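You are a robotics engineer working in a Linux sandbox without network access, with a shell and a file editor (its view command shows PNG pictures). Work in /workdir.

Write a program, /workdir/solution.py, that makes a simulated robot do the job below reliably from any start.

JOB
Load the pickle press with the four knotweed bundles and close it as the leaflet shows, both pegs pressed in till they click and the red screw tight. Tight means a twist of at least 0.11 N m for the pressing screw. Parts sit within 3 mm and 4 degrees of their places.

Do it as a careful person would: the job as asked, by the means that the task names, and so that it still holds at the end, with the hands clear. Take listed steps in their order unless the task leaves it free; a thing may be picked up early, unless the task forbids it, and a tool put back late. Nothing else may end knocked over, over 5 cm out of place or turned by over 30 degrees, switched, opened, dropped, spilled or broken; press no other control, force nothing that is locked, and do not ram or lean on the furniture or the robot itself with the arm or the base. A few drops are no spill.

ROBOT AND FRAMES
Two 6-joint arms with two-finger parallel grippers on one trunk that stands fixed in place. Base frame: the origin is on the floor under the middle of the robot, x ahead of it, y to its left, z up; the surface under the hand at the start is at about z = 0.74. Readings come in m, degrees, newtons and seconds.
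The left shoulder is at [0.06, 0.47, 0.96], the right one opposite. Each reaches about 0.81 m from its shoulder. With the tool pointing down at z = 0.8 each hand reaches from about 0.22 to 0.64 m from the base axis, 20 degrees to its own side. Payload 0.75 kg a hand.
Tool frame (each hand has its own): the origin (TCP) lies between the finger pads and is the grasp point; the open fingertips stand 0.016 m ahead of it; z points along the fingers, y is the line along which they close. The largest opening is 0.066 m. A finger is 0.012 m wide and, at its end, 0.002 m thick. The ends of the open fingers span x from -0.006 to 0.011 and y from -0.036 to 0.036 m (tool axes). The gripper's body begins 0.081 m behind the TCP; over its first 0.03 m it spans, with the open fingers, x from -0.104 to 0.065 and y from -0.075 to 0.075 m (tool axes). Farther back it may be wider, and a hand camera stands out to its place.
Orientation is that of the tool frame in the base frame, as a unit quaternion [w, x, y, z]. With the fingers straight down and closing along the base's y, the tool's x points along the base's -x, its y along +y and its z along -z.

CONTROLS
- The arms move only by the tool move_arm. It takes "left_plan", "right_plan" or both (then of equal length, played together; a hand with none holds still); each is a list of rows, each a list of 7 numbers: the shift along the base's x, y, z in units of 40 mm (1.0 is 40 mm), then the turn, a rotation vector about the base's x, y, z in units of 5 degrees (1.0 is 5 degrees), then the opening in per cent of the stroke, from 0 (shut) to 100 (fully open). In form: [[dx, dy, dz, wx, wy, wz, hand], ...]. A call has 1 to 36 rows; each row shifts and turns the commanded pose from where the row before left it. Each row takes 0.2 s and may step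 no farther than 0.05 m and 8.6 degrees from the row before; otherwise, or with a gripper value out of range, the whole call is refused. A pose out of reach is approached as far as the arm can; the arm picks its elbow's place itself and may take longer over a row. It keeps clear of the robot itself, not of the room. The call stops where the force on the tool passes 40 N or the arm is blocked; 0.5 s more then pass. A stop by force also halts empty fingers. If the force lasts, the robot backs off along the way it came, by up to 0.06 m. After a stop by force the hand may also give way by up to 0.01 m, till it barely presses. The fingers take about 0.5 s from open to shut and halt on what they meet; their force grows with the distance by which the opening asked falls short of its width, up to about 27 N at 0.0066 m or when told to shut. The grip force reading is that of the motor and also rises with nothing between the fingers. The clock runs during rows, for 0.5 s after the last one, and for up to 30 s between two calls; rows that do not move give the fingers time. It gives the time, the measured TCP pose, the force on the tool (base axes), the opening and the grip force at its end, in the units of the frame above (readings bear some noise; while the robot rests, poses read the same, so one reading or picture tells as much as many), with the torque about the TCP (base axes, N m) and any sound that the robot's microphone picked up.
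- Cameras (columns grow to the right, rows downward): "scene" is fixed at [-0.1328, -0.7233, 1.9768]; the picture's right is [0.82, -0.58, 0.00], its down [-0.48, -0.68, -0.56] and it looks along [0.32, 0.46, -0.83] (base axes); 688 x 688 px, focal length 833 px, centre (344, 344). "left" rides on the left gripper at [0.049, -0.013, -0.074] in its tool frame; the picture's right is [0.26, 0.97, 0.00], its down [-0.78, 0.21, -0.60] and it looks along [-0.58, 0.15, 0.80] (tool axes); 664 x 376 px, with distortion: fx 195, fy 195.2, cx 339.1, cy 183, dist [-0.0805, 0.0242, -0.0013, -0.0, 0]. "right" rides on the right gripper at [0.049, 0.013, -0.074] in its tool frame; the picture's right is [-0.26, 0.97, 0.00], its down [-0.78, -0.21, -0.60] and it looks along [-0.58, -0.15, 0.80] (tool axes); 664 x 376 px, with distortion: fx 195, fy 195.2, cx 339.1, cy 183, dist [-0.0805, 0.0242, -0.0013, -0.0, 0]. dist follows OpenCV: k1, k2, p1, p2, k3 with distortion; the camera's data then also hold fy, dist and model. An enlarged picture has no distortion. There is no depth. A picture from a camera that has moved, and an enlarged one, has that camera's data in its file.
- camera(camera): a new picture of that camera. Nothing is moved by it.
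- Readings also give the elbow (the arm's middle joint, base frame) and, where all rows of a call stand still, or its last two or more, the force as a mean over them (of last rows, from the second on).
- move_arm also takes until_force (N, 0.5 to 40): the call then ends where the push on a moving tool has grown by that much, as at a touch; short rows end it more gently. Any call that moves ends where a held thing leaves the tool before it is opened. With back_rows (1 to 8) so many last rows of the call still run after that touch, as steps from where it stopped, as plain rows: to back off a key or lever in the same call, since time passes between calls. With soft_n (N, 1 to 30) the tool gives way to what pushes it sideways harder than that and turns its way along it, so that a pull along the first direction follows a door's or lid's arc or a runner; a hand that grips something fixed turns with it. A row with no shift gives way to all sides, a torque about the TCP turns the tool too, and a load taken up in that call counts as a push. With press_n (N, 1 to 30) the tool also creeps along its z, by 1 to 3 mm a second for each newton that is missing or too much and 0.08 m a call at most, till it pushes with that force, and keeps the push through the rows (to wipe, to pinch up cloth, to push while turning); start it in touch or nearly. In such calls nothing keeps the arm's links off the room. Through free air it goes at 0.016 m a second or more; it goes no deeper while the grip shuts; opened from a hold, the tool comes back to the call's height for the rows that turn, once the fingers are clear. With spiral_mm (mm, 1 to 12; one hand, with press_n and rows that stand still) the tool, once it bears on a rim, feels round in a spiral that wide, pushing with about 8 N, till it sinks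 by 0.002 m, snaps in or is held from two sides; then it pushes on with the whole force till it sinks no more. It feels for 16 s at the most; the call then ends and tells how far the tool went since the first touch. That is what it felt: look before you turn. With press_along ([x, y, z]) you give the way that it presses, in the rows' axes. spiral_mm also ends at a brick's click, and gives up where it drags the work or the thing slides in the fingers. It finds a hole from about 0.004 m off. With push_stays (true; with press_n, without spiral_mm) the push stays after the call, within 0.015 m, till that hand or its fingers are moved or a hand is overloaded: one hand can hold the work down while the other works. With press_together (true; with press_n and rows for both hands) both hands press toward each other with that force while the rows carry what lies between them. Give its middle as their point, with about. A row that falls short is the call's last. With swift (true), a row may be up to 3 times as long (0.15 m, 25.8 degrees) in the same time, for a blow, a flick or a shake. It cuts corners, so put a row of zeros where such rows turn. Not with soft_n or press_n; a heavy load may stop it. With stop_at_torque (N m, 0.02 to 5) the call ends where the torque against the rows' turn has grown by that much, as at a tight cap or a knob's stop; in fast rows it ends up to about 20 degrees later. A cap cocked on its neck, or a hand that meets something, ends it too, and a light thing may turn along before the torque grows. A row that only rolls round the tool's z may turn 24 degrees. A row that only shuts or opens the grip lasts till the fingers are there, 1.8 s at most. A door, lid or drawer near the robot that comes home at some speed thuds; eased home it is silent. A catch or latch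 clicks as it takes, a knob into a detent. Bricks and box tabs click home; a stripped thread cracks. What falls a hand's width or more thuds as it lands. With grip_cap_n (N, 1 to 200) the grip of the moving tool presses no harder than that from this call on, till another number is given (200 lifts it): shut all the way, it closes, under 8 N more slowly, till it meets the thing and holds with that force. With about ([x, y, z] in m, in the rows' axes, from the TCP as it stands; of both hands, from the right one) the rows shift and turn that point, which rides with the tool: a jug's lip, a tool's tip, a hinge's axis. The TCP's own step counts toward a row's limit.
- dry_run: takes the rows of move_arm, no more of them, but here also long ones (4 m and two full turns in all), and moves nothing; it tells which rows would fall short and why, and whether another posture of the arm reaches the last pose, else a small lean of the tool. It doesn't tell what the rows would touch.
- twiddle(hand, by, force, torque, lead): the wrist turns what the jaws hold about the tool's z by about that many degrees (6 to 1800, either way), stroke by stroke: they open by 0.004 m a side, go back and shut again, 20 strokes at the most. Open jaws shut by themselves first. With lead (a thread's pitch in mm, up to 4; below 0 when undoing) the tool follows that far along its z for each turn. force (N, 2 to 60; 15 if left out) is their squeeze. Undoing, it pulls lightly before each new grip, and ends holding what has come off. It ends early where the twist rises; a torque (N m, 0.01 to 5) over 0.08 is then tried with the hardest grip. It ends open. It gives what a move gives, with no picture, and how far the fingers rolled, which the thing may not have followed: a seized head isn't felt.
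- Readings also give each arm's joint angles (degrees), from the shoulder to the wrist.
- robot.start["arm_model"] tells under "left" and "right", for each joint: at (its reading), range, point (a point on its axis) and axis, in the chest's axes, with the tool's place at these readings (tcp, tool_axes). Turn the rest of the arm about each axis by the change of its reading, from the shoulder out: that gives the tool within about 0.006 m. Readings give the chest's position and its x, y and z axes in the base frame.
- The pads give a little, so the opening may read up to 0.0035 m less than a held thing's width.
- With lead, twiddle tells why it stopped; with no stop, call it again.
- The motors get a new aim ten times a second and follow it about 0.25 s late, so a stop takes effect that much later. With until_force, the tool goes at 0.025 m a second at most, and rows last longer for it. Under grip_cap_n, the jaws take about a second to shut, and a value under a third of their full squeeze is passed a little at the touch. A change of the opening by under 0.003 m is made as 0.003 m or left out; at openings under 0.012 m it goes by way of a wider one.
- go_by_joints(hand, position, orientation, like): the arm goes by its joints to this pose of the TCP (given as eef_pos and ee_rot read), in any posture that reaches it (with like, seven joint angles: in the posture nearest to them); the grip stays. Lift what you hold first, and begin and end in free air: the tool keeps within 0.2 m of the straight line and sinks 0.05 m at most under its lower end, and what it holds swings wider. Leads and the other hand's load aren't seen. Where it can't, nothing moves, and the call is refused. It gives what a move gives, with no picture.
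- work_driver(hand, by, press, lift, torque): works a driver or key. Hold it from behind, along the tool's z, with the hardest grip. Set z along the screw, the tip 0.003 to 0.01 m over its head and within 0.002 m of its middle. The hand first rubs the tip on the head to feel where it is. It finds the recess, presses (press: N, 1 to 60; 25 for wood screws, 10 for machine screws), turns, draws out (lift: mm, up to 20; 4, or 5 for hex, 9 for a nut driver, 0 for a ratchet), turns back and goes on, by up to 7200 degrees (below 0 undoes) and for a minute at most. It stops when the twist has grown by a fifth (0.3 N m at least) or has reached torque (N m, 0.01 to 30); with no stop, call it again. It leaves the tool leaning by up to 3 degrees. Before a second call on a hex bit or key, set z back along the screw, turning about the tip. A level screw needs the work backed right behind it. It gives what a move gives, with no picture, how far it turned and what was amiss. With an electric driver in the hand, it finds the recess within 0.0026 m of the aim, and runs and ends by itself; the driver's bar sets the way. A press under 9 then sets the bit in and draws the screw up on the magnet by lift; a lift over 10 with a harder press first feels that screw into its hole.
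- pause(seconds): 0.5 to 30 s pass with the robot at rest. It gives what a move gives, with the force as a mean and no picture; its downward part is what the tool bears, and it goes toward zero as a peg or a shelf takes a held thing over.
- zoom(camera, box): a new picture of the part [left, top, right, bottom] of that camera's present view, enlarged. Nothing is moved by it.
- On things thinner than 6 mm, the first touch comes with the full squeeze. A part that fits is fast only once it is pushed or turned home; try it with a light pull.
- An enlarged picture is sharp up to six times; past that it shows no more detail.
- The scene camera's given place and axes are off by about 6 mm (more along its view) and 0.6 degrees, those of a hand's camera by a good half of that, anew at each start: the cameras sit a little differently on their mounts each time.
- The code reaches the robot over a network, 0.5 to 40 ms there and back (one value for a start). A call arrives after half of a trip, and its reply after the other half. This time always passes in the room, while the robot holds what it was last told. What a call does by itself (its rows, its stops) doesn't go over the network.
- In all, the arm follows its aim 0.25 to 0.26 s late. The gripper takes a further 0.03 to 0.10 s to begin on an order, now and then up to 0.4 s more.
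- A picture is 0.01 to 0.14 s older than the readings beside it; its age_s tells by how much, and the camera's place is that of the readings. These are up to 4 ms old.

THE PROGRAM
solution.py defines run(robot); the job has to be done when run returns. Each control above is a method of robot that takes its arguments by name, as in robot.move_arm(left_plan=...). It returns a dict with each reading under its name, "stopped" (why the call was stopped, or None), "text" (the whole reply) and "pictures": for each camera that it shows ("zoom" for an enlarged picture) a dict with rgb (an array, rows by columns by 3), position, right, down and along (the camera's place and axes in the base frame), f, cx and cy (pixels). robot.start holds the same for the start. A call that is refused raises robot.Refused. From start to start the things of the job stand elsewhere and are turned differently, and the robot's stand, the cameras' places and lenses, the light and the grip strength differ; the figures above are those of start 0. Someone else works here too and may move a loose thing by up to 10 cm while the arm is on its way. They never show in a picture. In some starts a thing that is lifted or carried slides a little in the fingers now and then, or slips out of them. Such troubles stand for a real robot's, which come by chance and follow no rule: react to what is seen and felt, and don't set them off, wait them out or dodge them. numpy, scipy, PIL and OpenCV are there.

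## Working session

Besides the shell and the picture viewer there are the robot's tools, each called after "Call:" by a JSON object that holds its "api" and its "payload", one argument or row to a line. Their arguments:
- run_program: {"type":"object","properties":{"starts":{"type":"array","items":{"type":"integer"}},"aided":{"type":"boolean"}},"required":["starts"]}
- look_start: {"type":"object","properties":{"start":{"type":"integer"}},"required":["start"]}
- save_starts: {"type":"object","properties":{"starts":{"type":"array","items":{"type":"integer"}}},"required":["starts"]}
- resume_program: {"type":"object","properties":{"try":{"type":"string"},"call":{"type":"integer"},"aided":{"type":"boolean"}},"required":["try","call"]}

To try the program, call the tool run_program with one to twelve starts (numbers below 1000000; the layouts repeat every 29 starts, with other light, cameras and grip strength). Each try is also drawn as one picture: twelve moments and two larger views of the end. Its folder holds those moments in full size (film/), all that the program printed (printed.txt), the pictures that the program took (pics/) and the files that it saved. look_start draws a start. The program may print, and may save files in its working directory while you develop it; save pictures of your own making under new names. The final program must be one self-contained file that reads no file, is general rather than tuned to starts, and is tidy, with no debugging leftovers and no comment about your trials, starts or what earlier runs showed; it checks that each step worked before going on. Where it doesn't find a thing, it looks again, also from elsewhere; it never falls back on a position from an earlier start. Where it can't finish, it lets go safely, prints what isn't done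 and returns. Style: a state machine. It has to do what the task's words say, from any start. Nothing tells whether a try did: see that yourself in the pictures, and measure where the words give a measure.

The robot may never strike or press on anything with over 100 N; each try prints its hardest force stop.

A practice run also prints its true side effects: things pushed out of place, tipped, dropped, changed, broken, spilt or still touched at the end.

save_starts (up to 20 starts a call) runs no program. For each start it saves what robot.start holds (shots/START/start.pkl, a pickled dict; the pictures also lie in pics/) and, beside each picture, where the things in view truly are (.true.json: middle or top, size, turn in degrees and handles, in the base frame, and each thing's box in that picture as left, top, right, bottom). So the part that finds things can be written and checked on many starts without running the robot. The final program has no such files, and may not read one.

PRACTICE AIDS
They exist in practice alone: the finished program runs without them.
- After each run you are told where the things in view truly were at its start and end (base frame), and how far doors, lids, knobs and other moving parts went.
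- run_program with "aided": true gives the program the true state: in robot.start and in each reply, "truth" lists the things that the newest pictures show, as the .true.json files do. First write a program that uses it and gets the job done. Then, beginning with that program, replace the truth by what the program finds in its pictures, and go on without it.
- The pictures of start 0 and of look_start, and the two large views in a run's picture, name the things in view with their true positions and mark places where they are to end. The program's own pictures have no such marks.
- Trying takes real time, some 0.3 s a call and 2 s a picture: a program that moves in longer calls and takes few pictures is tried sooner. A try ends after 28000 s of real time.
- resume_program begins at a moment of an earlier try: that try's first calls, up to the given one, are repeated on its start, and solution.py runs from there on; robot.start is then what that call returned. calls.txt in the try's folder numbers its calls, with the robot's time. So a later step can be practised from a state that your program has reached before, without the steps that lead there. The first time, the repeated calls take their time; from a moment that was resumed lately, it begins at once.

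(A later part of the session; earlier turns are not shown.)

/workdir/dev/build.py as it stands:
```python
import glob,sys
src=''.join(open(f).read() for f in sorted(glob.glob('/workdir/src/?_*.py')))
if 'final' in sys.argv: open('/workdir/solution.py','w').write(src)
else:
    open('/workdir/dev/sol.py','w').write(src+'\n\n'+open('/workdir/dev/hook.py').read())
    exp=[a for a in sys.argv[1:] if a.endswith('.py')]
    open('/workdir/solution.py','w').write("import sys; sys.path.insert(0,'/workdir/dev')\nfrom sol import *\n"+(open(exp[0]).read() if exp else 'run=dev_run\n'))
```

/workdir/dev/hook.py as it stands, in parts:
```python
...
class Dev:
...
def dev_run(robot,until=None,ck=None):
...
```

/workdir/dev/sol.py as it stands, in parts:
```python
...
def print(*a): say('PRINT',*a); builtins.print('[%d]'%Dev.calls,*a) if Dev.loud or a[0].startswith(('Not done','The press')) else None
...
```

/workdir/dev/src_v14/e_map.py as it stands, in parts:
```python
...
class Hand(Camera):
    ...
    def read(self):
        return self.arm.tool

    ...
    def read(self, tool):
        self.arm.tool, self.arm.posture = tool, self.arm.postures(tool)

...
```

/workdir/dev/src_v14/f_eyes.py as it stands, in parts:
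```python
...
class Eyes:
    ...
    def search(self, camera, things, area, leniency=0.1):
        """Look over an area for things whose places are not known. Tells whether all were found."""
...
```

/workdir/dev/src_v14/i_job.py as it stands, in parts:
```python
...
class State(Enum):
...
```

```bash
cd /workdir; cat > dev/x20.py <<'EOF'
def run(robot):
    Dev.loud=True
    dev_run(robot,until=State.TUB)
EOF
python3 dev/build.py dev/x20.py; sed -n 1,200p dev/hook.py | head -150
```

```text
"""development logging: wraps robot and some methods; exec'd in the solution's namespace"""
import os, time, pickle, builtins
np.set_printoptions(precision=2,suppress=True,linewidth=170)
class Dev:
    truth={}; keys=set(); n=0; calls=0; clock=0; log=None; keep=True; t0=time.time()
def say(*a):
    if Dev.log is None: Dev.log=open('dev.txt','w')
    builtins.print('[%d %.0f]'%(Dev.calls,Dev.clock),*a,file=Dev.log,flush=True)
KIND={'pickle press tub':TUB,'drain grid':GRID,'pressing plate':PLATE,'pickle press lid':LID,'knotweed bundle':BUNDLE,'locking peg':PEG,'pressing screw':SCREW,'knotweed bundle board':BUNDLE_BOARD,'pickle press board':PRESS_BOARD,'pickle press leaflet':LEAFLET}
def truth_pose(t):
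    sh=KIND[t['name']]; R=spin(UP,t['yaw'])
    if t['tilt']>45 and sh is not BUNDLE: R=R@spin(X,t['tilt'])
    T=moved(R,np.array(t['centre']))
    if sh is BUNDLE or (sh is PEG and t['tilt']>45): return T
    if sh is PEG: return T@shift(z=8)
    if sh is SCREW: return T@shift(z=15.5)
    return T@shift(z=-t['size'][2]*500)
def versus(shape,at):
    shape=TUB if shape is LIDDED_TUB else shape
    c=[truth_pose(t) for t in Dev.truth.get(shape,[])]
    if not c: return ''
    T=min(c,key=lambda T:norm(T[:3,3]-at[:3,3])); p=at@shift(z=-8) if shape is PEG and T[2,2]>.99 and at[2,2]<.5 else at
    return 'err %s yaw %.1f'%(((p[:3,3]-T[:3,3])*1000).round(1),(yaw_of(at)-yaw_of(T)+90)%180-90)
class Spy:
    def __init__(s,r): s.r=r; s.start=r.start; s.Refused=r.Refused; s.take(r.start)
    def take(s,r):
        Dev.clock=r.get('clock',Dev.clock); new={}
        for t in r.get('truth') or []:
            if t['name'] in KIND: new.setdefault(KIND[t['name']],[]).append(t)
        for k,v in new.items():
            old=[o for o in Dev.truth.get(k,[]) if all(norm(np.subtract(o['centre'],t['centre']))>.015 for t in v)]
            Dev.truth[k]=(v+old)[:{BUNDLE:4,PEG:2}.get(k,1)]
        if r.get('stopped'): say('STOP',r['stopped'])
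        if 'out of reach' in r.get('text',''): say('REACH',[l for l in r['text'].split('\n') if 'out of reach' in l][0][-150:])
        for k in r:
            if k not in Dev.keys and not any(x in k for x in ('times','allow','mean force','stopped in')): Dev.keys.add(k); Dev.calls and say('KEY',k,str(r[k])[:200])
        for l in r.get('text','').split('\n'):
            if any(x in l.lower() for x in ('sound','click','thud','crack','micro','hear')): say('SOUND',l[:200])
        return r
    def __getattr__(s,n):
        def f(**k):
            r=getattr(s.r,n)(**k); Dev.calls+=1; return s.take(r)
        return f
def snap(view,items,tag):
    im=view.rgb[...,::-1].copy()
    im[(view.hidden>0)&((np.add.outer(np.arange(im.shape[0]),np.arange(im.shape[1]))%12)==0)]=(160,60,0)
    for sh,T,col in items:
        P,n,hole=view.outline(sh,T,4)
        for x,y in np.round(view.pixels(P)).astype(int): im[y:y+2,x:x+1]=col
    os.makedirs('v',exist_ok=True); cv2.imwrite('v/%04d_%s.jpg'%(Dev.calls,tag.replace(' ','_')),im,[1,88])
def wrap_method(cls,name,after):
    old=getattr(cls,name)
    def new(self,*a,**k):
        r=old(self,*a,**k); after(self,r,*a,**k); return r
    setattr(cls,name,new)
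def _m(self,fit,camera,thing,expected,prior,span,swing,*a,**k):
    Dev.lastfit,Dev.lastexp,Dev.lastprior=fit,expected,prior
    if fit is None: return say(' measure',camera.name,thing.name,'not in view')
    say(' measure %s %s span %.0f/%.0f match %.2f mk %.2f shown %.2f surp %.1f'%(camera.name,thing.name,span*1000,swing,fit.match,fit.marked,fit.shown,fit.surprise),(fit.twist*np.r_[[1000]*3,[57.3]*3]).round(1),versus(thing.shape,fit.pose))
    if Dev.keep and not thing.known: snap(fit.view,[(thing.shape,expected,(0,200,255)),(thing.shape,fit.pose,(0,0,255))],camera.name+'_'+thing.name)
wrap_method(Eyes,'measure',_m)
def dump(name,v,shape,**k):
    os.makedirs('o',exist_ok=True)
    pickle.dump(dict(png=cv2.imencode('.png',v.rgb)[1],hidden=np.packbits(v.hidden),focal=v.focal,centre=v.centre,camera=v.camera,blockers=v.blockers,shape=[n for n,x in _SH.items() if x is shape][0],exp=Dev.lastexp,prior=Dev.lastprior,truth=Dev.truth.get(TUB if shape is LIDDED_TUB else shape),**k),open('o/%04d_%s.pkl'%(Dev.calls,name.replace(' ','_')),'wb'))
def _cf(s,r,cam,t,at):
    say('examine',t.name,'%.2f'%r[0],at[:3,3].round(3))
    if Dev.lastfit is not None and Dev.lastfit.match>.5: dump('c_%s_%s'%(cam.name,t.name),Dev.lastfit.view,t.shape,found=Dev.lastfit.pose,result=r[0])
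wrap_method(Eyes,'examine',_cf)
wrap_method(Eyes,'adopt',lambda s,r,c,t,*a: say('FOUND',c.name,t.name,t.pose[:3,3].round(3),versus(t.shape,t.pose)))
_cands=Eyes.candidates; Eyes.candidates=lambda s,*a: _cands(*a)
wrap_method(Eyes,'candidates',lambda s,r,*a: say('cands',np.array([x[0] for x in r[:8]]),'t %.0f'%(time.time()-Dev.t0)))
wrap_method(Hand,'calibrate',lambda s,r: say('calib',s.name,r,s.mount[:3,3]*1000))
_SH={n:v for n,v in list(globals().items()) if isinstance(v,Shape)}
def checkpoint(obj,tag):
    class P(pickle.Pickler):
        def persistent_id(s,o):
            if isinstance(o,Spy): return 'robot'
            if isinstance(o,Shape): return [n for n,v in _SH.items() if v is o][0]
    with open('ck_%s_%d.pkl'%(tag,Dev.calls),'wb') as f: P(f).dump((obj,Dev.calls,Dev.truth))
def restore(robot,path):
    class U(pickle.Unpickler):
        def persistent_load(s,p): return robot if p=='robot' else _SH[p]
    obj,Dev.calls,Dev.truth=U(open(path,'rb')).load(); obj[0].eyes.__dict__.setdefault('let_downs',[]); return obj
def rel(tub,t):
    T=inverse(tub.pose)@t.pose
    return '%s yaw %.1f tilt %.1f'%((T[:3,3]*1000).round(1),(yaw_of(T)+90)%180-90,angle_between(T[:3,2],UP))
def _tw(a,b): return (twist_to(a,b)*np.r_[[1000]*3,[57.3]*3]).round(1)
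wrap_method(Arm,'grip',lambda s,r,o: say('grip',s.side,'%.1f -> %.1f'%(o*1000,r*1000),s.reply[s.side+'_grasp_force']))
wrap_method(Worker,'line',lambda s,r,h,t: say('line',h.name,h.pose[:3,3].round(4)*1000,'lag',(h.arm.lag()*1000).round(1),'F',h.arm.reply[h.name+'_ft_force'],'w %.1f'%(h.arm.width*1000)))
wrap_method(Worker,'settle',lambda s,r,h,*a,**k: say('settle',h.name,'lag',(h.arm.lag()*1000).round(1),'trim',h.arm.trim.round(1)))
wrap_method(Worker,'travel',lambda s,r,h,t: say('travel',h.name,t[:3,3].round(3),'q',h.arm.posture.round(),'bias',_tw(np.eye(4),h.local)))
wrap_method(Worker,'take',lambda s,r,p,t,*a: say('TOOK',t.name,p.hand.name,'yaw lean roll',*ylr(p.grasp,t.shape),'cost %.1f'%p.cost))
wrap_method(Worker,'see_load',lambda s,r,c,h: say('inhand',c.name,r,_tw(inverse(h.grasp.tool),h.load.local)))
def photo(w,name,at,r=.12,tag='photo'):
    cam=w.scene if name=='scene' else [h for h in w.hands if h.name==name][0]
    b=cam.box_around(at+block(1000*r,1000*r,500*r))
    if b is not None: snap(cam.view(b),[],tag)
def all_things():
    return [Thing(n,s) for n,s in [('leaflet',LEAFLET),('bboard',BUNDLE_BOARD),('pboard',PRESS_BOARD),('tub',TUB),('lid',LID),('grid',GRID),('plate',PLATE),('screw',SCREW)]+[('bundle%d'%i,BUNDLE) for i in range(4)]+[('peg%d'%i,PEG) for i in range(2)]]

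_absorb=Map.absorb
def _ab(s,fit,*a): Dev.absorbed=fit; _absorb(s,fit,*a)
Map.absorb=_ab
def _pp(self,r,h,t,p):
    f=Dev.absorbed
    if not r: return say(' pinpoint',h.name,'failed')
    say(' pinpoint %s match %.2f surp %.1f'%(h.name,f.match,f.surprise),(f.twist*np.r_[[1000]*3,[57.3]*3]).round(1))
    if Dev.keep: snap(f.view,[(t.shape,f.pose,(0,0,255))],h.name+'_pin')
wrap_method(Eyes,'pinpoint',_pp)

def _obs(self,r,cam,t,**k):
    if Dev.lastfit is None: return
    f=Dev.absorbed if r else Dev.lastfit
    if f is not Dev.lastfit: say('  refit %s match %.2f surp %.1f'%(t.name,f.match,f.surprise),(f.twist*np.r_[[1000]*3,[57.3]*3]).round(1),versus(t.shape,f.pose))
    if not r: say('  UNSEEN',cam.name,t.name)
    if Dev.keep: snap(f.view,[(t.shape,Dev.lastexp,(0,200,255)),(t.shape,f.pose,(0,0,255))],cam.name+'_'+t.name+('' if r else '_BAD'))
    if not r or f is not Dev.lastfit or f.match<t.shape.fair-.05:
        dump(cam.name+'_'+t.name,f.view,t.shape,tool=t.carrier.pose if isinstance(t.carrier,Hand) else None)
wrap_method(Eyes,'observe',_obs)
def true_rel(job,t):
    """truth of the nearest such thing in the true tub's frame"""
    if not Dev.truth.get(TUB) or not Dev.truth.get(t.shape): return ''
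    tub=truth_pose(Dev.truth[TUB][0]); tub=tub if tub[:3,0]@job.tub.pose[:3,0]>0 else tub@spin(UP,180)
    me=job.in_tub(t); c=min(Dev.truth[t.shape],key=lambda x:norm((inverse(tub)@truth_pose(x))[:3,3]-me[:3,3])); T=inverse(tub)@truth_pose(c)
    return 'TRUE %s yaw %.0f tilt %s'%((T[:3,3]*1000).round(1),(yaw_of(T)+90)%180-90,c['tilt'])
wrap_method(PressJob,'sight',lambda s,r,h,*a: say('SIGHT',h.load.name,rel(s.tub,h.load),true_rel(s,h.load)))
wrap_method(PressJob,'post_watcher',lambda s,r,h,t: say('WATCHER',r and r.name))
wrap_method(PressJob,'efforts',lambda s,r,sites: say('EFFORTS',r[0].round(1),r.min().round(1),sites[r.argmin()][:2,3].round(3),yaw_of(sites[r.argmin()]).round(),'now',sites[0][:2,3].round(3),yaw_of(sites[0]).round(),len(r)))
wrap_method(PressJob,'stand_in_hole',lambda s,r,t,*a: say('STANDS',r,t.name,rel(s.tub,t),true_rel(s,t)))
wrap_method(PressJob,'push_till_click',lambda s,r,*a: say('CLICK',r))
wrap_method(Arm,'push',lambda s,r,at,f: say('push',f[-1].round(),'F',s.reply[s.side+'_ft_force'],'off',((s.tool[:3,3]-at[:3,3])*1000).round(1),'z %.1f'%(s.tool[2,3]*1000)))
wrap_method(Arm,'twist',lambda s,r,*a: say('TWIST',r,s.posture.round(),'M',s.reply[s.side+'_moment'],'F',s.reply[s.side+'_ft_force']))
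wrap_method(Arm,'feel',lambda s,r,*a: say('FEEL',s.trouble))
wrap_method(Worker,'lower',lambda s,r,*a,**k: say('lowered %.1f'%r))
wrap_method(PressJob,'lay',lambda s,r,h,w,g: say('LAID',(g[:3,3]*1000).round(1),'grasp',(h.grasp.tool[:3,3]*1000).round(1)))
wrap_method(Planner,'direct',lambda s,r,*a: say('direct %.1f'%r.cost))
wrap_method(Planner,'relay',lambda s,r,*a: say('relay %.1f'%r.cost))
wrap_method(PressJob,'sits',lambda s,r,t,*a: say('REVIEW',r,t.name,rel(s.tub,t),true_rel(s,t)))
def all_true(job):
    if not Dev.truth.get(TUB) or not job.tub.known: return ''
    tub=truth_pose(Dev.truth[TUB][0]); tub=tub if tub[:3,0]@job.tub.pose[:3,0]>0 else tub@spin(UP,180); out=[]
    for sh,n in ((GRID,'G'),(BUNDLE,'B'),(PLATE,'P'),(LID,'L'),(PEG,'p'),(SCREW,'S')):
        for c in Dev.truth.get(sh,[]):
            T=inverse(tub)@truth_pose(c); p=T[:3,3]*1000
            if abs(p[0])<110 and abs(p[1])<55: out.append('%s(%.1f %.1f %.0f y%.0f t%s)'%(n,*p,(yaw_of(T)+90)%180-90,c['tilt']))
    return ' '.join(out)
wrap_method(PressJob,'sits',lambda s,r,t,*a: say('ALL',all_true(s)))
import builtins,traceback
def print(*a): say('PRINT',*a); builtins.print('[%d]'%Dev.calls,*a) if Dev.loud or a[0].startswith(('Not done','The press')) else None
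Dev.loud=False; Dev.lastfit=None
```

Call:
{"api": "run_program", "payload": {
  "starts": [156],
  "aided": true
}}

```text
start 156: the program ran to its end; ended at 66 s after 72 calls; force stops 0; side effects: none; picture: runs/084_start156/film.png
truly, at the start (base frame, m): pickle press tub middle [0.508, 0.165, 0.773], turned -96.0 degrees; drain grid middle [0.476, 0.366, 0.761], turned 0.0 degrees; knotweed bundle middle [0.395, 0.488, 0.762], turned 2.0 degrees; knotweed bundle middle [0.449, 0.493, 0.762], turned -2.0 degrees; knotweed bundle middle [0.503, 0.489, 0.762], turned 1.0 degrees; knotweed bundle middle [0.579, 0.502, 0.762], turned 3.0 degrees; pressing plate middle [0.483, -0.03, 0.758], turned -4.0 degrees; pickle press lid middle [0.474, -0.15, 0.761], turned -4.0 degrees; locking peg middle [0.298, -0.371, 0.75], turned -114.0 degrees; locking peg middle [0.371, -0.397, 0.75], turned 73.0 degrees; pressing screw middle [0.439, -0.311, 0.753], turned 96.0 degrees; knotweed bundle board middle [0.476, 0.428, 0.744], turned -90.0 degrees; pickle press board middle [0.475, -0.134, 0.754], turned -94.0 degrees; pickle press leaflet middle [0.729, 0.186, 0.873], turned -88.0 degrees
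truly, at the end (base frame, m): pickle press tub middle [0.508, 0.165, 0.773], turned -96.0 degrees; drain grid middle [0.476, 0.366, 0.761], turned 0.0 degrees; knotweed bundle middle [0.395, 0.488, 0.762], turned 2.0 degrees; knotweed bundle middle [0.449, 0.493, 0.762], turned -2.0 degrees; knotweed bundle middle [0.503, 0.489, 0.762], turned 1.0 degrees; knotweed bundle middle [0.579, 0.502, 0.762], turned 3.0 degrees; pressing plate middle [0.483, -0.03, 0.758], turned -4.0 degrees; pickle press lid middle [0.474, -0.15, 0.761], turned -4.0 degrees; locking peg middle [0.298, -0.371, 0.75], turned -114.0 degrees; locking peg middle [0.371, -0.397, 0.75], turned 73.0 degrees; pressing screw middle [0.439, -0.311, 0.753], turned 96.0 degrees; knotweed bundle board middle [0.476, 0.428, 0.744], turned -90.0 degrees; pickle press leaflet middle [0.729, 0.186, 0.873], turned -88.0 degrees
```

```bash
cd /workdir; cp dev/final_v6.py solution.py; grep -E "FOUND|examine peg|measure .* peg" runs/084_start156/dev.txt | cut -c1-200; ls runs/084_start156/v | grep peg
```

```text
[18 14] FOUND scene leaflet [0.65 0.19 0.74] err [-75.6   3.9  -0.5] yaw -0.2
[24 14] FOUND scene press board [ 0.49 -0.13  0.74] err [19.5  2.8 -0. ] yaw 0.0
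[25 14] FOUND scene bundle board [0.49 0.43 0.74] err [16.4  4.3 -0. ] yaw 0.4
[26 14] FOUND scene tub [0.52 0.17 0.74] err [13.   3.9  0. ] yaw -0.2
[29 14] FOUND scene lid [ 0.49 -0.14  0.75] err [11.9  5.8  2. ] yaw -0.1
[35 14] FOUND scene grid [0.49 0.37 0.75] err [10.3  5.7  0. ] yaw 0.5
[41 14] FOUND scene plate [ 0.49 -0.03  0.75] err [11.3  2.4  0.5] yaw 0.2
[42 14] FOUND scene screw [ 0.47 -0.31  0.75] err [12.3  0.8  0.1] yaw 0.9
[43 14] FOUND scene bundle [0.59 0.5  0.76] err [13.5  2.  -4.4] yaw -1.9
[45 14] FOUND scene bundle [0.46 0.5  0.76] err [ 9.6  4.  -0.3] yaw -0.5
[46 14] FOUND scene bundle [0.51 0.49 0.76] err [10.   4.3 -0.3] yaw 0.0
[48 14]  measure scene peg span 11/20 match 0.45 mk 0.00 shown 1.00 surp 0.4 [-7.  -1.8 -0.9  0.   0.  -9.9] err [ 418.7 -135.8   -0.9] yaw -34.2
[48 14] examine peg -0.30 [ 0.8  -0.53  0.75]
[49 14]  measure scene peg span 11/20 match 0.52 mk 0.00 shown 1.00 surp 0.7 [-7.4 -0.2 -0.6  0.   0.  20.3] err [ 500.3 -198.2   -0.6] yaw -8.7
[49 14] examine peg -0.23 [ 0.88 -0.59  0.75]
[50 14]  measure scene peg span 11/20 match 0.42 mk 0.00 shown 1.00 surp 0.7 [ 3.  -0.7  0.4 -5.4  0.7  6. ] err [ 95.  921.3   6.4] yaw -64.8
[50 14] examine peg -0.33 [0.39 0.55 0.75]
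[51 14]  measure scene peg span 11/20 match 0.50 mk 0.00 shown 1.00 surp 0.6 [-6.2  1.9 -1.2 -0.  -0.  15.7] err [115.8 823.9   6.8] yaw -50.3
[51 14] examine peg -0.25 [0.42 0.45 0.75]
[52 14]  measure scene peg span 11/20 match 0.90 mk 0.00 shown 1.00 surp 0.6 [-10.9   0.9  -0.3   0.   -0.  -15.9] err [10.1 -7.1 -0.3] yaw -88.9
[52 14] examine peg 0.15 [ 0.39 -0.41  0.75]
[52 14] FOUND scene peg [ 0.38 -0.4   0.75] err [10.  -6.9 -0. ] yaw -88.9
[53 14]  measure scene peg span 11/20 match 0.36 mk 0.00 shown 1.00 surp 0.4 [-11.9   2.7  -0.6   0.    0.   -9.4] err [165.1 144.7   7.4] yaw -38.5
[53 14] examine peg -0.35 [ 0.55 -0.26  0.75]
[54 14]  measure scene peg span 11/20 match 0.58 mk 0.00 shown 1.00 surp 0.4 [-7.6 -2.9  0.1  0.  -0.  10.9] err [ 244.  -266.9    0.1] yaw -76.6
[54 14] examine peg -0.17 [ 0.62 -0.66  0.75]
[55 14]  measure scene peg span 11/20 match 0.70 mk 0.00 shown 1.00 surp 0.4 [-8.6 -0.4 -0.1 -0.  -0.  11.4] err [ 421.  -168.4   -0.1] yaw -32.4
[55 14] examine peg -0.05 [ 0.8  -0.56  0.75]
[56 14]  measure scene peg span 11/20 match 0.52 mk 0.00 shown 0.99 surp 0.2 [-5.6 -1.2 -0.3  0.  -0.   5.1] err [111.7 890.8   7.7] yaw -75.4
[56 14] examine peg -0.23 [0.41 0.52 0.75]
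[56 14] FOUND scene peg [ 0.79 -0.56  0.75] err [ 420.4 -167.7    0. ] yaw -31.5
[72 58] FOUND left bundle [0.4  0.49 0.76] err [ 4.2 -1.1 -0.3] yaw 0.7
0048_scene_peg.jpg
0049_scene_peg.jpg
0050_scene_peg.jpg
0051_scene_peg.jpg
0052_scene_peg.jpg
0053_scene_peg.jpg
0054_scene_peg.jpg
0055_scene_peg.jpg
0056_scene_peg.jpg
```

```bash
cd /workdir; python3 dev/mont.py 3 1 runs/084_start156/v/0055_scene_peg.jpg runs/084_start156/v/0052_scene_peg.jpg runs/084_start156/pics/000_scene.png; cat src/e_map.py | sed -n 1,140p
```

```text
# ---------------------------------------------------------------- cameras and the map of the table

class Thing:
    """Something on the table. Its pose is relative to its carrier (a hand or another thing) if it has one."""

    def __init__(self, name, shape):
        self.name, self.shape = name, shape
        self.carrier, self.local = None, None
        self.last_seen, self.misses = None, []

    @property
    def pose(self):
        return self.local if self.carrier is None else self.carrier.pose @ self.local

    @property
    def known(self):
        return self.local is not None and (self.carrier is None or self.carrier.known)

    @property
    def root(self):
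        """The hand or loose thing with which it moves."""
        return self if self.carrier is None else getattr(self.carrier, "root", self.carrier)


class Camera:
    """A camera whose readings are off by `local`: a turn about, and a shift of, the frame that it rides on."""

    known, carrier = True, None

    def __init__(self, robot, name, read):
        self.robot, self.name, self.read = robot, name, read
        self.lens = robot.start["pictures"][name]
        self.size = np.array(self.lens["rgb"].shape[1::-1])
        self.mount = inverse(read) @ camera_pose(self.lens)
        self.local = np.eye(4)

    def true(self, read):
        return pose(self.local[:3, :3] @ read[:3, :3], read[:3, 3] + self.local[:3, 3])

    def as_read(self, poses):
        out = moved(poses, -self.local[:3, 3])
        out[..., :3, :3] = self.local[:3, :3].T @ out[..., :3, :3]
        return out

    @property
    def pose(self):
        return self.true(self.read)

    def drift(self):
        """Covariance by which its error may have changed since this was last asked."""
        return np.zeros((6, 6))

    def track(self, place):
        """Take in the place that a picture gives for the camera."""

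    def box_around(self, points):
        """The part of the plain picture that shows these points, or None."""
        seen = apply(inverse(self.pose @ self.mount), points)
        rays = seen[:, :2] / np.maximum(seen[:, 2:], 0.01)
        square = np.minimum((rays ** 2).sum(1, keepdims=True), 3.0)
        first, second = self.lens.get("dist", (0, 0))[:2]
        rays *= 1 + first * square + second * square ** 2
        pixels = rays * self.lens["f"] + (self.lens["cx"], self.lens["cy"])
        low, high = np.clip(pixels.min(0) - 3, 0, self.size), np.clip(pixels.max(0) + 3, 0, self.size)
        if (high - low).min() < 6:
            return None
        half = np.maximum(high - low, self.size / 6) / 2
        middle = np.clip((low + high) / 2, half, self.size - half)
        return np.r_[middle - half, middle + half]

    def view(self, box=None):
        box = np.r_[0, 0, self.size] if box is None else box
        picture = self.robot.zoom(camera=self.name, box=[int(round(side)) for side in box])["pictures"]["zoom"]
        self.track(camera_pose(picture))
        return View.of(picture, self.pose @ self.mount)

    def wide_view(self):
        """The whole view at twice the plain picture's sharpness, pieced together from its quarters."""
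        half = self.size // 2
        quarters = [self.view(np.r_[half * (i, j), half * (i + 1, j + 1)]) for j in (0, 1) for i in (0, 1)]
        whole = self.view()
        focal, centre, size = 2 * whole.focal, 2 * whole.centre + 0.5, 2 * whole.size
        rgb = cv2.resize(whole.rgb, size, interpolation=cv2.INTER_CUBIC)
        for part in quarters:
            scale = focal / part.focal
            placing = np.column_stack([scale * np.eye(2), centre - scale * part.centre])
            cv2.warpAffine(part.rgb, placing, size, rgb, cv2.INTER_LINEAR, cv2.BORDER_TRANSPARENT)
        return View(rgb, focal, centre, whole.camera)

    def mask(self, view, held=False):
        """Hide from a view what the robot itself covers."""


class Hand(Camera):
    """An arm's gripper with its camera. Its pose is that of the tool."""

    def __init__(self, robot, side):
        self.arm = Arm(robot, side)
        super().__init__(robot, side, self.arm.tool)
        self.load, self.grasp = None, None
        self.last_posture = self.arm.posture
        self.pictured_reply, self.read_mount = None, None

    @property
    def read(self):
        return self.arm.tool

    @read.setter
    def read(self, tool):
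        self.arm.tool, self.arm.posture = tool, self.arm.postures(tool)

    def track(self, place):
        """The arm creeps at rest; follow that from the first picture after its last move."""
        if self.pictured_reply is not self.arm.reply:
            self.pictured_reply, self.read_mount = self.arm.reply, inverse(self.read) @ place
        self.read = place @ inverse(self.read_mount)

    def drift(self):
        change = np.nan_to_num(norm((self.arm.posture - self.last_posture) * [1, 1, 1, 1, 1, 0.4]))
        self.last_posture = self.arm.posture
        return spread(min(0.07 * change, 6.0), np.interp(change, (0, 90, 300), (0, 1.4, 2.8)))

    def load_points(self):
        """Points on what it holds, in the tool frame."""
        return apply(self.load.local, self.load.shape.skin) if self.load else np.zeros((0, 3))

    def obstacles(self, tool):
        """The shapes and poses of the hand and its arm when the tool is at a pose."""
        elbow, wrist = self.arm.joints(self.arm.postures(self.as_read(tool)))
        ends = (wrist, self.arm.shoulder) if np.isfinite(elbow).all() else ()
        return [(hand_shape(self.arm.width), tool)] + [(LIMB, pose(align(X, elbow - end), end)) for end in ends]

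    def burden(self, tool):
        return [(self.load.shape, tool @ self.load.local)] if self.load else []

    def mask(self, view, held=False):
        view.hide(fingers(self.arm.width, margin=0.7) + finger_roots(self.arm.width), self.pose)
        if self.load and not held:
```

View /workdir/dev/m.png

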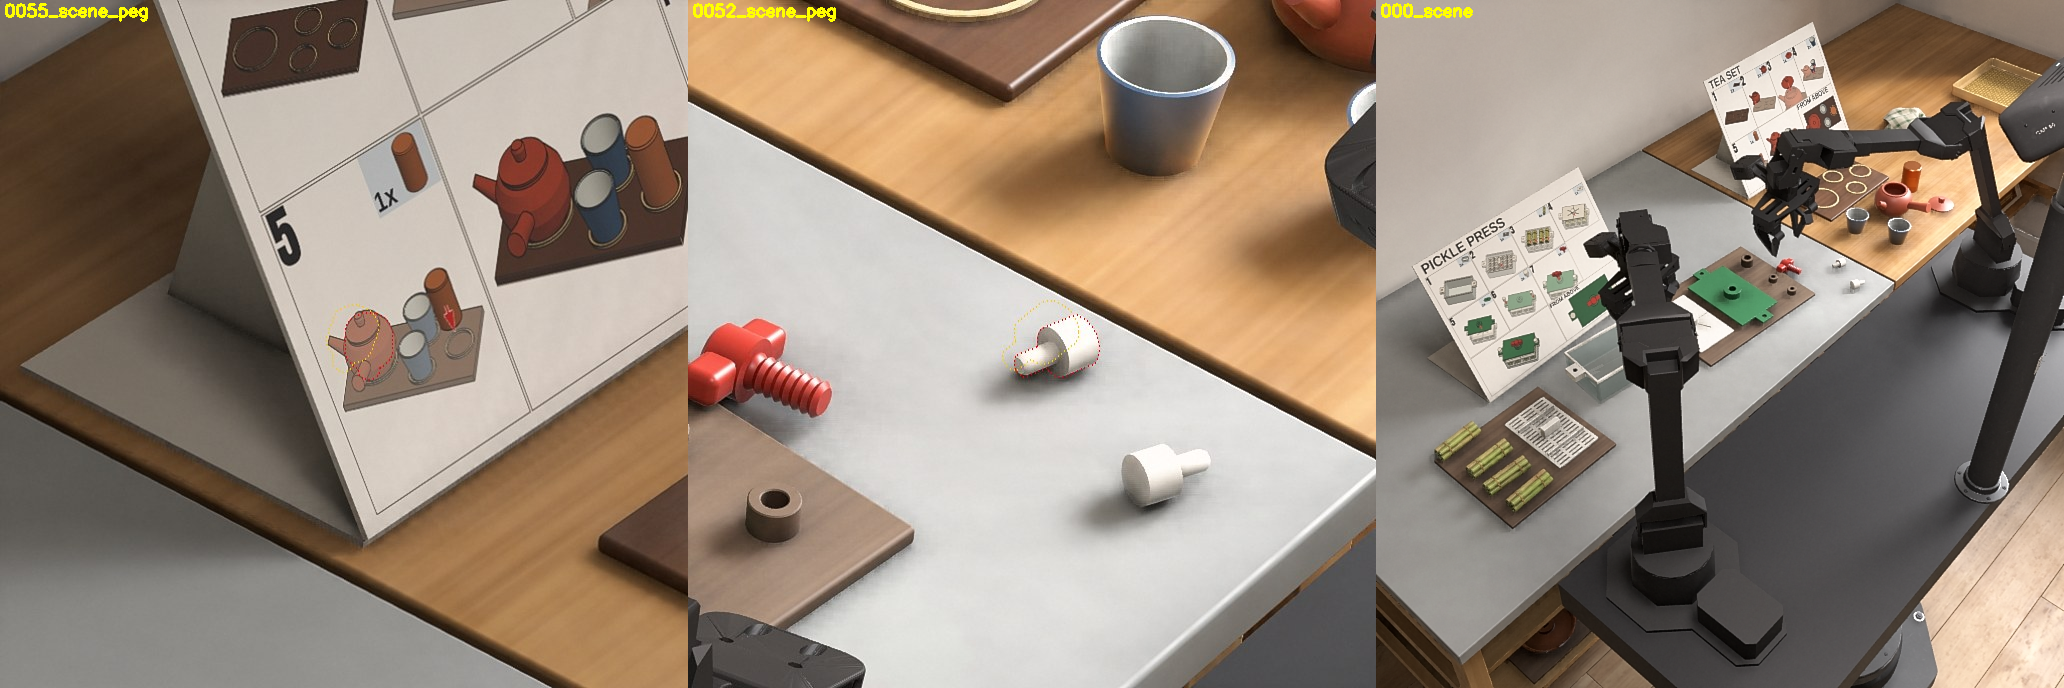

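```bash
cd /workdir; grep -n "NEXT_TABLE" src/*.py; grep -n "def forget" -A14 src/e_map.py; cat dev/sum.sh; cat > dev/u14.py <<'EOF'
import glob,re,numpy as np
E=[]
for f in sorted(glob.glob('/workdir/runs/07[6-9]_*/dev.txt')+glob.glob('/workdir/runs/081_*/dev.txt')):
    L=open(f).read().split('\n')
    rv=[l for l in L if 'REVIEW' in l and 'bundle' in l]
    for l in rv[-4:]:
        m=re.search(r'bundle \[([^\]]+)\] yaw (\S+) .*TRUE \[([^\]]+)\]',l)
        if m:
            a=np.array(m[1].split(),float); b=np.array(m[3].split(),float)
            x=min((-60,-23,23,60),key=lambda x:abs(x-a[0]))
            E.append([abs(x),a[0]-x,a[1],b[0]-x,b[1]])
E=np.array(E); print(len(E))
for k in (60,23):
    e=E[E[:,0]==k]; print(k,'meas sd',e[:,1:3].std(0),'true sd',e[:,3:].std(0),'err sd',(e[:,1:3]-e[:,3:]).std(0),'max',abs(e[:,1:3]-e[:,3:]).max(0))
    print(' meas dist sorted',np.sort(np.hypot(e[:,1],e[:,2]))[-12:].round(1)); print(' true dist sorted',np.sort(np.hypot(e[:,3],e[:,4]))[-12:].round(1))
EOF
python3 dev/u14.py
```

```text
src/b_shapes.py:162:NEXT_TABLE = Shape(WHITE, [block((-200, 500), (-1200, -645), (0, 280))])
src/h_skills.py:39:            obstacles.append((NEXT_TABLE, self.station()))
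204:    def forget(thing):
205-        thing.last_seen, thing.carrier, thing.local = thing.pose, None, None
206-
207-    def height_doubt(self, camera):
208-        """What a camera's error adds to the covariance of a guess that a thing lies flat at some height."""
209-        self.loosen(camera, camera.drift())
210-        own = self.covariance[self.slots[camera], self.slots[camera]]
211-        return np.diag(np.diag(own) * [0, 0, 2, 1, 1, 0])
212-
213-    def doubt(self, camera, thing):
214-        """Covariance of a thing's pose as seen from a camera, and the rows that give it."""
215-        for item in (camera, thing.root):
216-            if isinstance(item, Hand):
217-                self.loosen(item, item.drift())
218-        point = thing.pose[:3, 3]
#!/bin/bash
# usage: sum.sh 056 [width]
for d in /workdir/runs/$1_start*; do echo "== ${d##*/}"; grep -E 'PRINT|STOP|CRASH' $d/dev.txt | grep -v 'torque grew\|loaded and closed' | sed 's/PRINT Trying to [^:]*://; s/; the commanded pose.*//; s/STOP stopped in//' | cut -c1-${2:-110}; grep FINAL $d/dev.txt | grep -o '[GB]([^)]*)' | tr '\n' ' '; echo; done
88
60 meas sd [1.07770061 0.69669699] true sd [1.16117096 0.85448582] err sd [0.52745088 0.57741896] max [1.1 1.3]
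 meas dist sorted [1.3 1.4 1.5 1.6 1.6 1.7 1.7 2.2 2.2 2.2 2.3 3.2]
 true dist sorted [1.6 1.7 1.8 2.  2.  2.  2.  2.1 2.2 2.2 2.4 3. ]
23 meas sd [1.59017663 0.52590193] true sd [1.57302257 0.57771795] err sd [0.45928554 0.46898893] max [1.1 1.2]
 meas dist sorted [1.3 1.4 1.4 1.4 1.4 1.5 1.7 1.7 2.3 5.1 5.2 5.7]
 true dist sorted [1.3 1.4 1.4 1.4 1.6 1.9 2.  2.1 2.2 5.  5.  5. ]
```

```bash
cd /workdir; cat > dev/u15.py <<'EOF'
import glob,re,numpy as np
E=[]
for f in sorted(glob.glob('/workdir/runs/07[0-9]_*/dev.txt')+glob.glob('/workdir/runs/081_*/dev.txt')):
    L=open(f).read().split('\n')
    rv=[l for l in L if 'REVIEW' in l and 'bundle' in l][-4:]
    fin=[l for l in L if 'FINAL' in l]
    if not fin: continue
    F=[np.array(x.split()[:2],float) for x in re.findall(r'B\(([^)]*)\)',fin[-1])]
    if not F: continue
    for l in rv:
        m=re.search(r'bundle \[([^\]]+)\] yaw (\S+) .*TRUE \[([^\]]+)\]',l)
        if m:
            a=np.array(m[1].split(),float); 
            b=min(F,key=lambda b:abs(b[0]-a[0]))
            if abs(b[0]-a[0])<10:
                E.append([abs(a[0]),*(b-a[:2])*np.sign(a[0])])
                if np.hypot(*(b-a[:2]))>1.5: print(f.split('/')[3],a,b)
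E=np.array(E); print(len(E))
for k in (60,23):
    e=E[abs(E[:,0]-k)<10]; print(k,e[:,1:].mean(0),e[:,1:].std(0))
EOF
python3 dev/u15.py; grep -n "def dev_run" -A40 dev/hook.py
```

```text
079_start126 [21.9 -0.  21.7] [25.5 -5.6]
079_start126 [-23.3   0.6  21.7] [-25.   -5.6]
079_start126 [60.1 -0.2 21.7] [62.9 -4.8]
079_start126 [-60.2  -0.7  21.7] [-60.4  -5.7]
079_start128 [22.7 -0.3 21.7] [21.  0.]
079_start128 [-23.4  -0.3  21.7] [-25.   0.]
079_start128 [-60.9   0.7  21.7] [-62.   2.]
079_start138 [-23.3  -0.2  21.7] [-24.    1.4]
079_start140 [61.5  0.7 21.7] [60.4 -1.4]
079_start140 [22.8  0.4 21.6] [22.1 -1.3]
081_start146 [-59.1   0.8  21.7] [-60.1   2.3]
081_start147 [-23.1   0.4  21.7] [-23.5   1.9]
081_start147 [-59.9  -0.3  21.7] [-60.1   1.7]
081_start148 [-59.6  -0.8  21.7] [-59.2   0.8]
88
60 [ 0.10930233 -0.29767442] [0.6757645  1.31192888]
23 [ 0.08444444 -0.05777778] [0.81947288 1.41193152]
159:def dev_run(robot,until=None,ck=None):
160-    robot=Spy(robot); Dev.until=until; first=State.SURVEY
161-    job=PressJob(robot) if ck is None else None
162-    if ck: job,first=restore(robot,ck); job.handlers={k:getattr(job,v) for k,v in _HANDLERS.items()}
163-    job.handlers={k:_logged(job,k,f) for k,f in job.handlers.items()}
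164-    if ck and first is not State.SURVEY: job.handlers[State.SURVEY]=lambda: first
165-    try: job.run()
166-    except SystemExit: pass
167-    except Exception: say('CRASH',traceback.format_exc()); builtins.print(traceback.format_exc()[-600:])
168-    say('FINAL',all_true(job))
169-    say('END t %.0f cpu %.0f'%(time.time()-Dev.t0,time.process_time()))
170-_HANDLERS=dict(zip(State,'survey place_tub fit_grid fit_bundle fit_plate fit_lid fit_peg fit_screw tighten clear'.split()))
171-wrap_method(Eyes,'rummage',lambda s,r,c,t,*a: say('RUMMAGE',t.name,t.known and (t.pose[:3,3].round(3),angle_between(t.pose[:3,:3]@t.shape.rest[2,:3],UP).round(),versus(t.shape,t.pose))))
172-wrap_method(Planner,'handiest',lambda s,r,*a: say('handiest %.1f'%r.cost,r.hand.name,*ylr(r.grasp,a[0].shape),r.grasp.askew,r.grasp.width))
173-wrap_method(PressJob,'move_aside',lambda s,r,t,site: say('ASIDE',t.name,t.pose[:2,3].round(3),'site',site[:2,3].round(3)))
174-wrap_method(PressJob,'place_tub',lambda s,r: say('SITE',s.tub.pose[:2,3].round(3),yaw_of(s.tub.pose).round()))
175-
176-def ylr(g,shape):
177-    R=DOWN[:3,:3].T@shape.rest[:3,:3]@g.tool[:3,:3]
178-    y,r,l=Rotation.from_matrix(R).as_euler('ZXY',degrees=True); return round(-y),round(l),round(r)
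```

```bash
cd /workdir; cat dev/truthnow.py; sed -n '1,3p;400,410p' runs/083_start154/calls.txt | cut -c1-200; python3 - <<'EOF'
import json,glob,re
# times of grips: list calls with long text
L=open('/workdir/runs/083_start154/calls.txt').read().split('\n')
print(len(L))
EOF
```

```text
import numpy as np
def run(robot):
    seen = {}
    for cam in ("left", "right", "scene"):
        for t in robot.camera(camera=cam).get("truth", []):
            seen[t["name"], tuple(t["centre"])] = t
    tub = [t for t in seen.values() if "tub" in t["name"]][0]
    a = np.radians(tub["yaw"]); R = np.array([[np.cos(a), np.sin(a)], [-np.sin(a), np.cos(a)]])
    out = []
    for t in seen.values():
        if t["name"].split()[-1] in ("bundle", "grid"):
            p = R @ np.subtract(t["centre"], tub["centre"])[:2] * 1000
            out.append("%s(%.1f %.1f z%s y%d t%s)" % (t["name"].split()[-1], *p, t["centre"][2], (t["yaw"] - tub["yaw"] + 90) % 180 - 90, t["tilt"]))
    print(tub["centre"], tub["yaw"], " ".join(sorted(out)))
1 0.8 s go_by_joints
2 1.5 s go_by_joints
3 2.4 s move_arm
400 520.2 s zoom
401 521.5 s move_arm
402 523.6 s move_arm
403 523.7 s zoom
404 525.7 s move_arm
405 527.7 s move_arm
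406 529.6 s move_arm
407 531.1 s move_arm
408 532.7 s move_arm
409 532.7 s zoom
410 534.4 s move_arm
875
```

View /workdir/runs/083_start154/film.png

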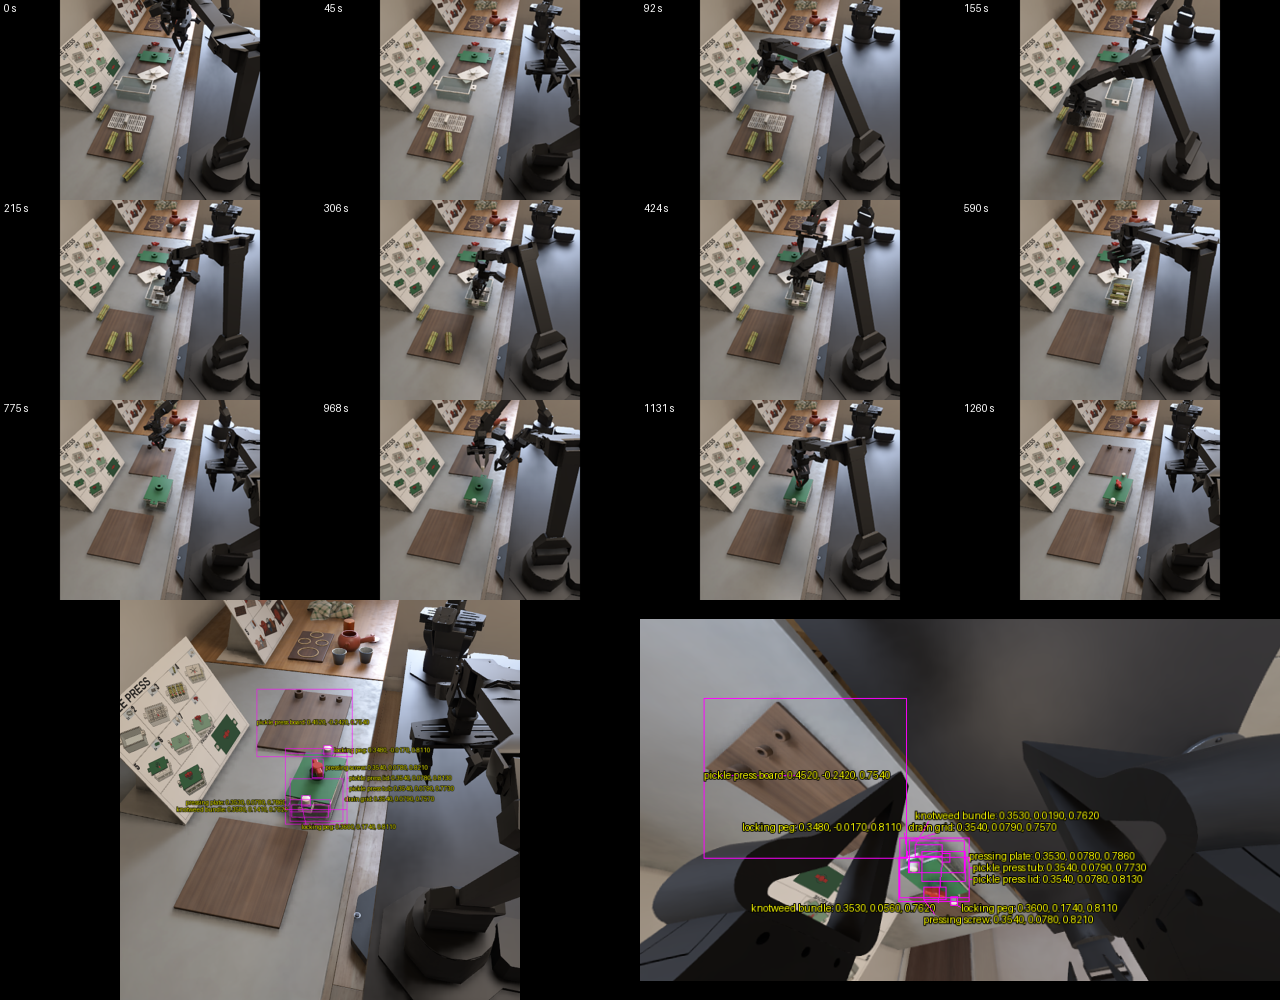

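```bash
cd /workdir; awk '$2>575 && $2<600' runs/083_start154/calls.txt | tr '\n' ';'; cp dev/truthnow.py solution.py
```

```text
440 575.6 s move_arm;441 575.6 s zoom;442 576.0 s zoom;443 576.1 s zoom;444 576.5 s zoom;445 584.3 s move_arm;446 589.6 s move_arm;447 589.7 s zoom;448 590.1 s zoom;449 590.4 s zoom;450 590.6 s zoom;451 590.9 s zoom;452 591.1 s zoom;453 591.5 s zoom;454 591.6 s zoom;455 592.0 s zoom;456 596.6 s move_arm;457 597.8 s move_arm;
```

Call:
{"api": "resume_program", "payload": {
  "try": "083_start154",
  "call": 455,
  "aided": true
}}

```text
start 154: the program ran to its end; ended at 592 s after 3 calls; force stops 0; side effects: none; picture: runs/085_start154/film.png
truly, at the start (base frame, m): pickle press tub middle [0.477, 0.073, 0.773], turned -179.0 degrees; drain grid middle [0.46, 0.266, 0.761], turned 0.0 degrees; knotweed bundle middle [0.366, 0.486, 0.758], turned -29.0 degrees; knotweed bundle middle [0.417, 0.377, 0.762], turned 20.0 degrees; knotweed bundle middle [0.487, 0.389, 0.762], turned 1.0 degrees; knotweed bundle middle [0.587, 0.24, 0.754], turned -2.0 degrees; pressing plate middle [0.423, -0.095, 0.758], turned -134.0 degrees; pickle press lid middle [0.452, -0.258, 0.761], turned 0.0 degrees; locking peg middle [0.296, -0.345, 0.75], turned 23.0 degrees; locking peg middle [0.738, -0.229, 0.75], turned 72.0 degrees; pressing screw middle [0.491, -0.424, 0.751], turned -125.0 degrees; pickle press board middle [0.452, -0.242, 0.754], turned -90.0 degrees
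truly, at the end (base frame, m): pickle press tub middle [0.349, 0.074, 0.773], turned -90.0 degrees; drain grid middle [0.348, 0.074, 0.757], turned 89.0 degrees; knotweed bundle middle [0.348, 0.135, 0.762], turned -90.0 degrees; knotweed bundle middle [0.35, 0.013, 0.762], turned 91.0 degrees; knotweed bundle middle [0.349, 0.097, 0.762], turned 90.0 degrees; knotweed bundle middle [0.348, 0.051, 0.762], turned 90.0 degrees; pressing plate middle [0.423, -0.095, 0.758], turned -134.0 degrees; pickle press lid middle [0.452, -0.258, 0.761], turned 0.0 degrees; locking peg middle [0.296, -0.345, 0.75], turned 23.0 degrees; pressing screw middle [0.491, -0.424, 0.751], turned -125.0 degrees; knotweed bundle board middle [0.46, 0.328, 0.744], turned -90.0 degrees; pickle press leaflet middle [0.726, 0.027, 0.873], turned -93.0 degrees; pickle press board middle [0.452, -0.242, 0.754], turned -90.0 degrees
[0.349, 0.074, 0.773] -90.0 bundle(-23.0 0.0 z0.762 y0 t0) bundle(-61.0 -1.0 z0.762 y0 t0) bundle(23.0 -1.0 z0.762 y0 t0) bundle(61.0 1.0 z0.762 y1 t0) grid(-0.0 -1.0 z0.757 y-1 t0)
```

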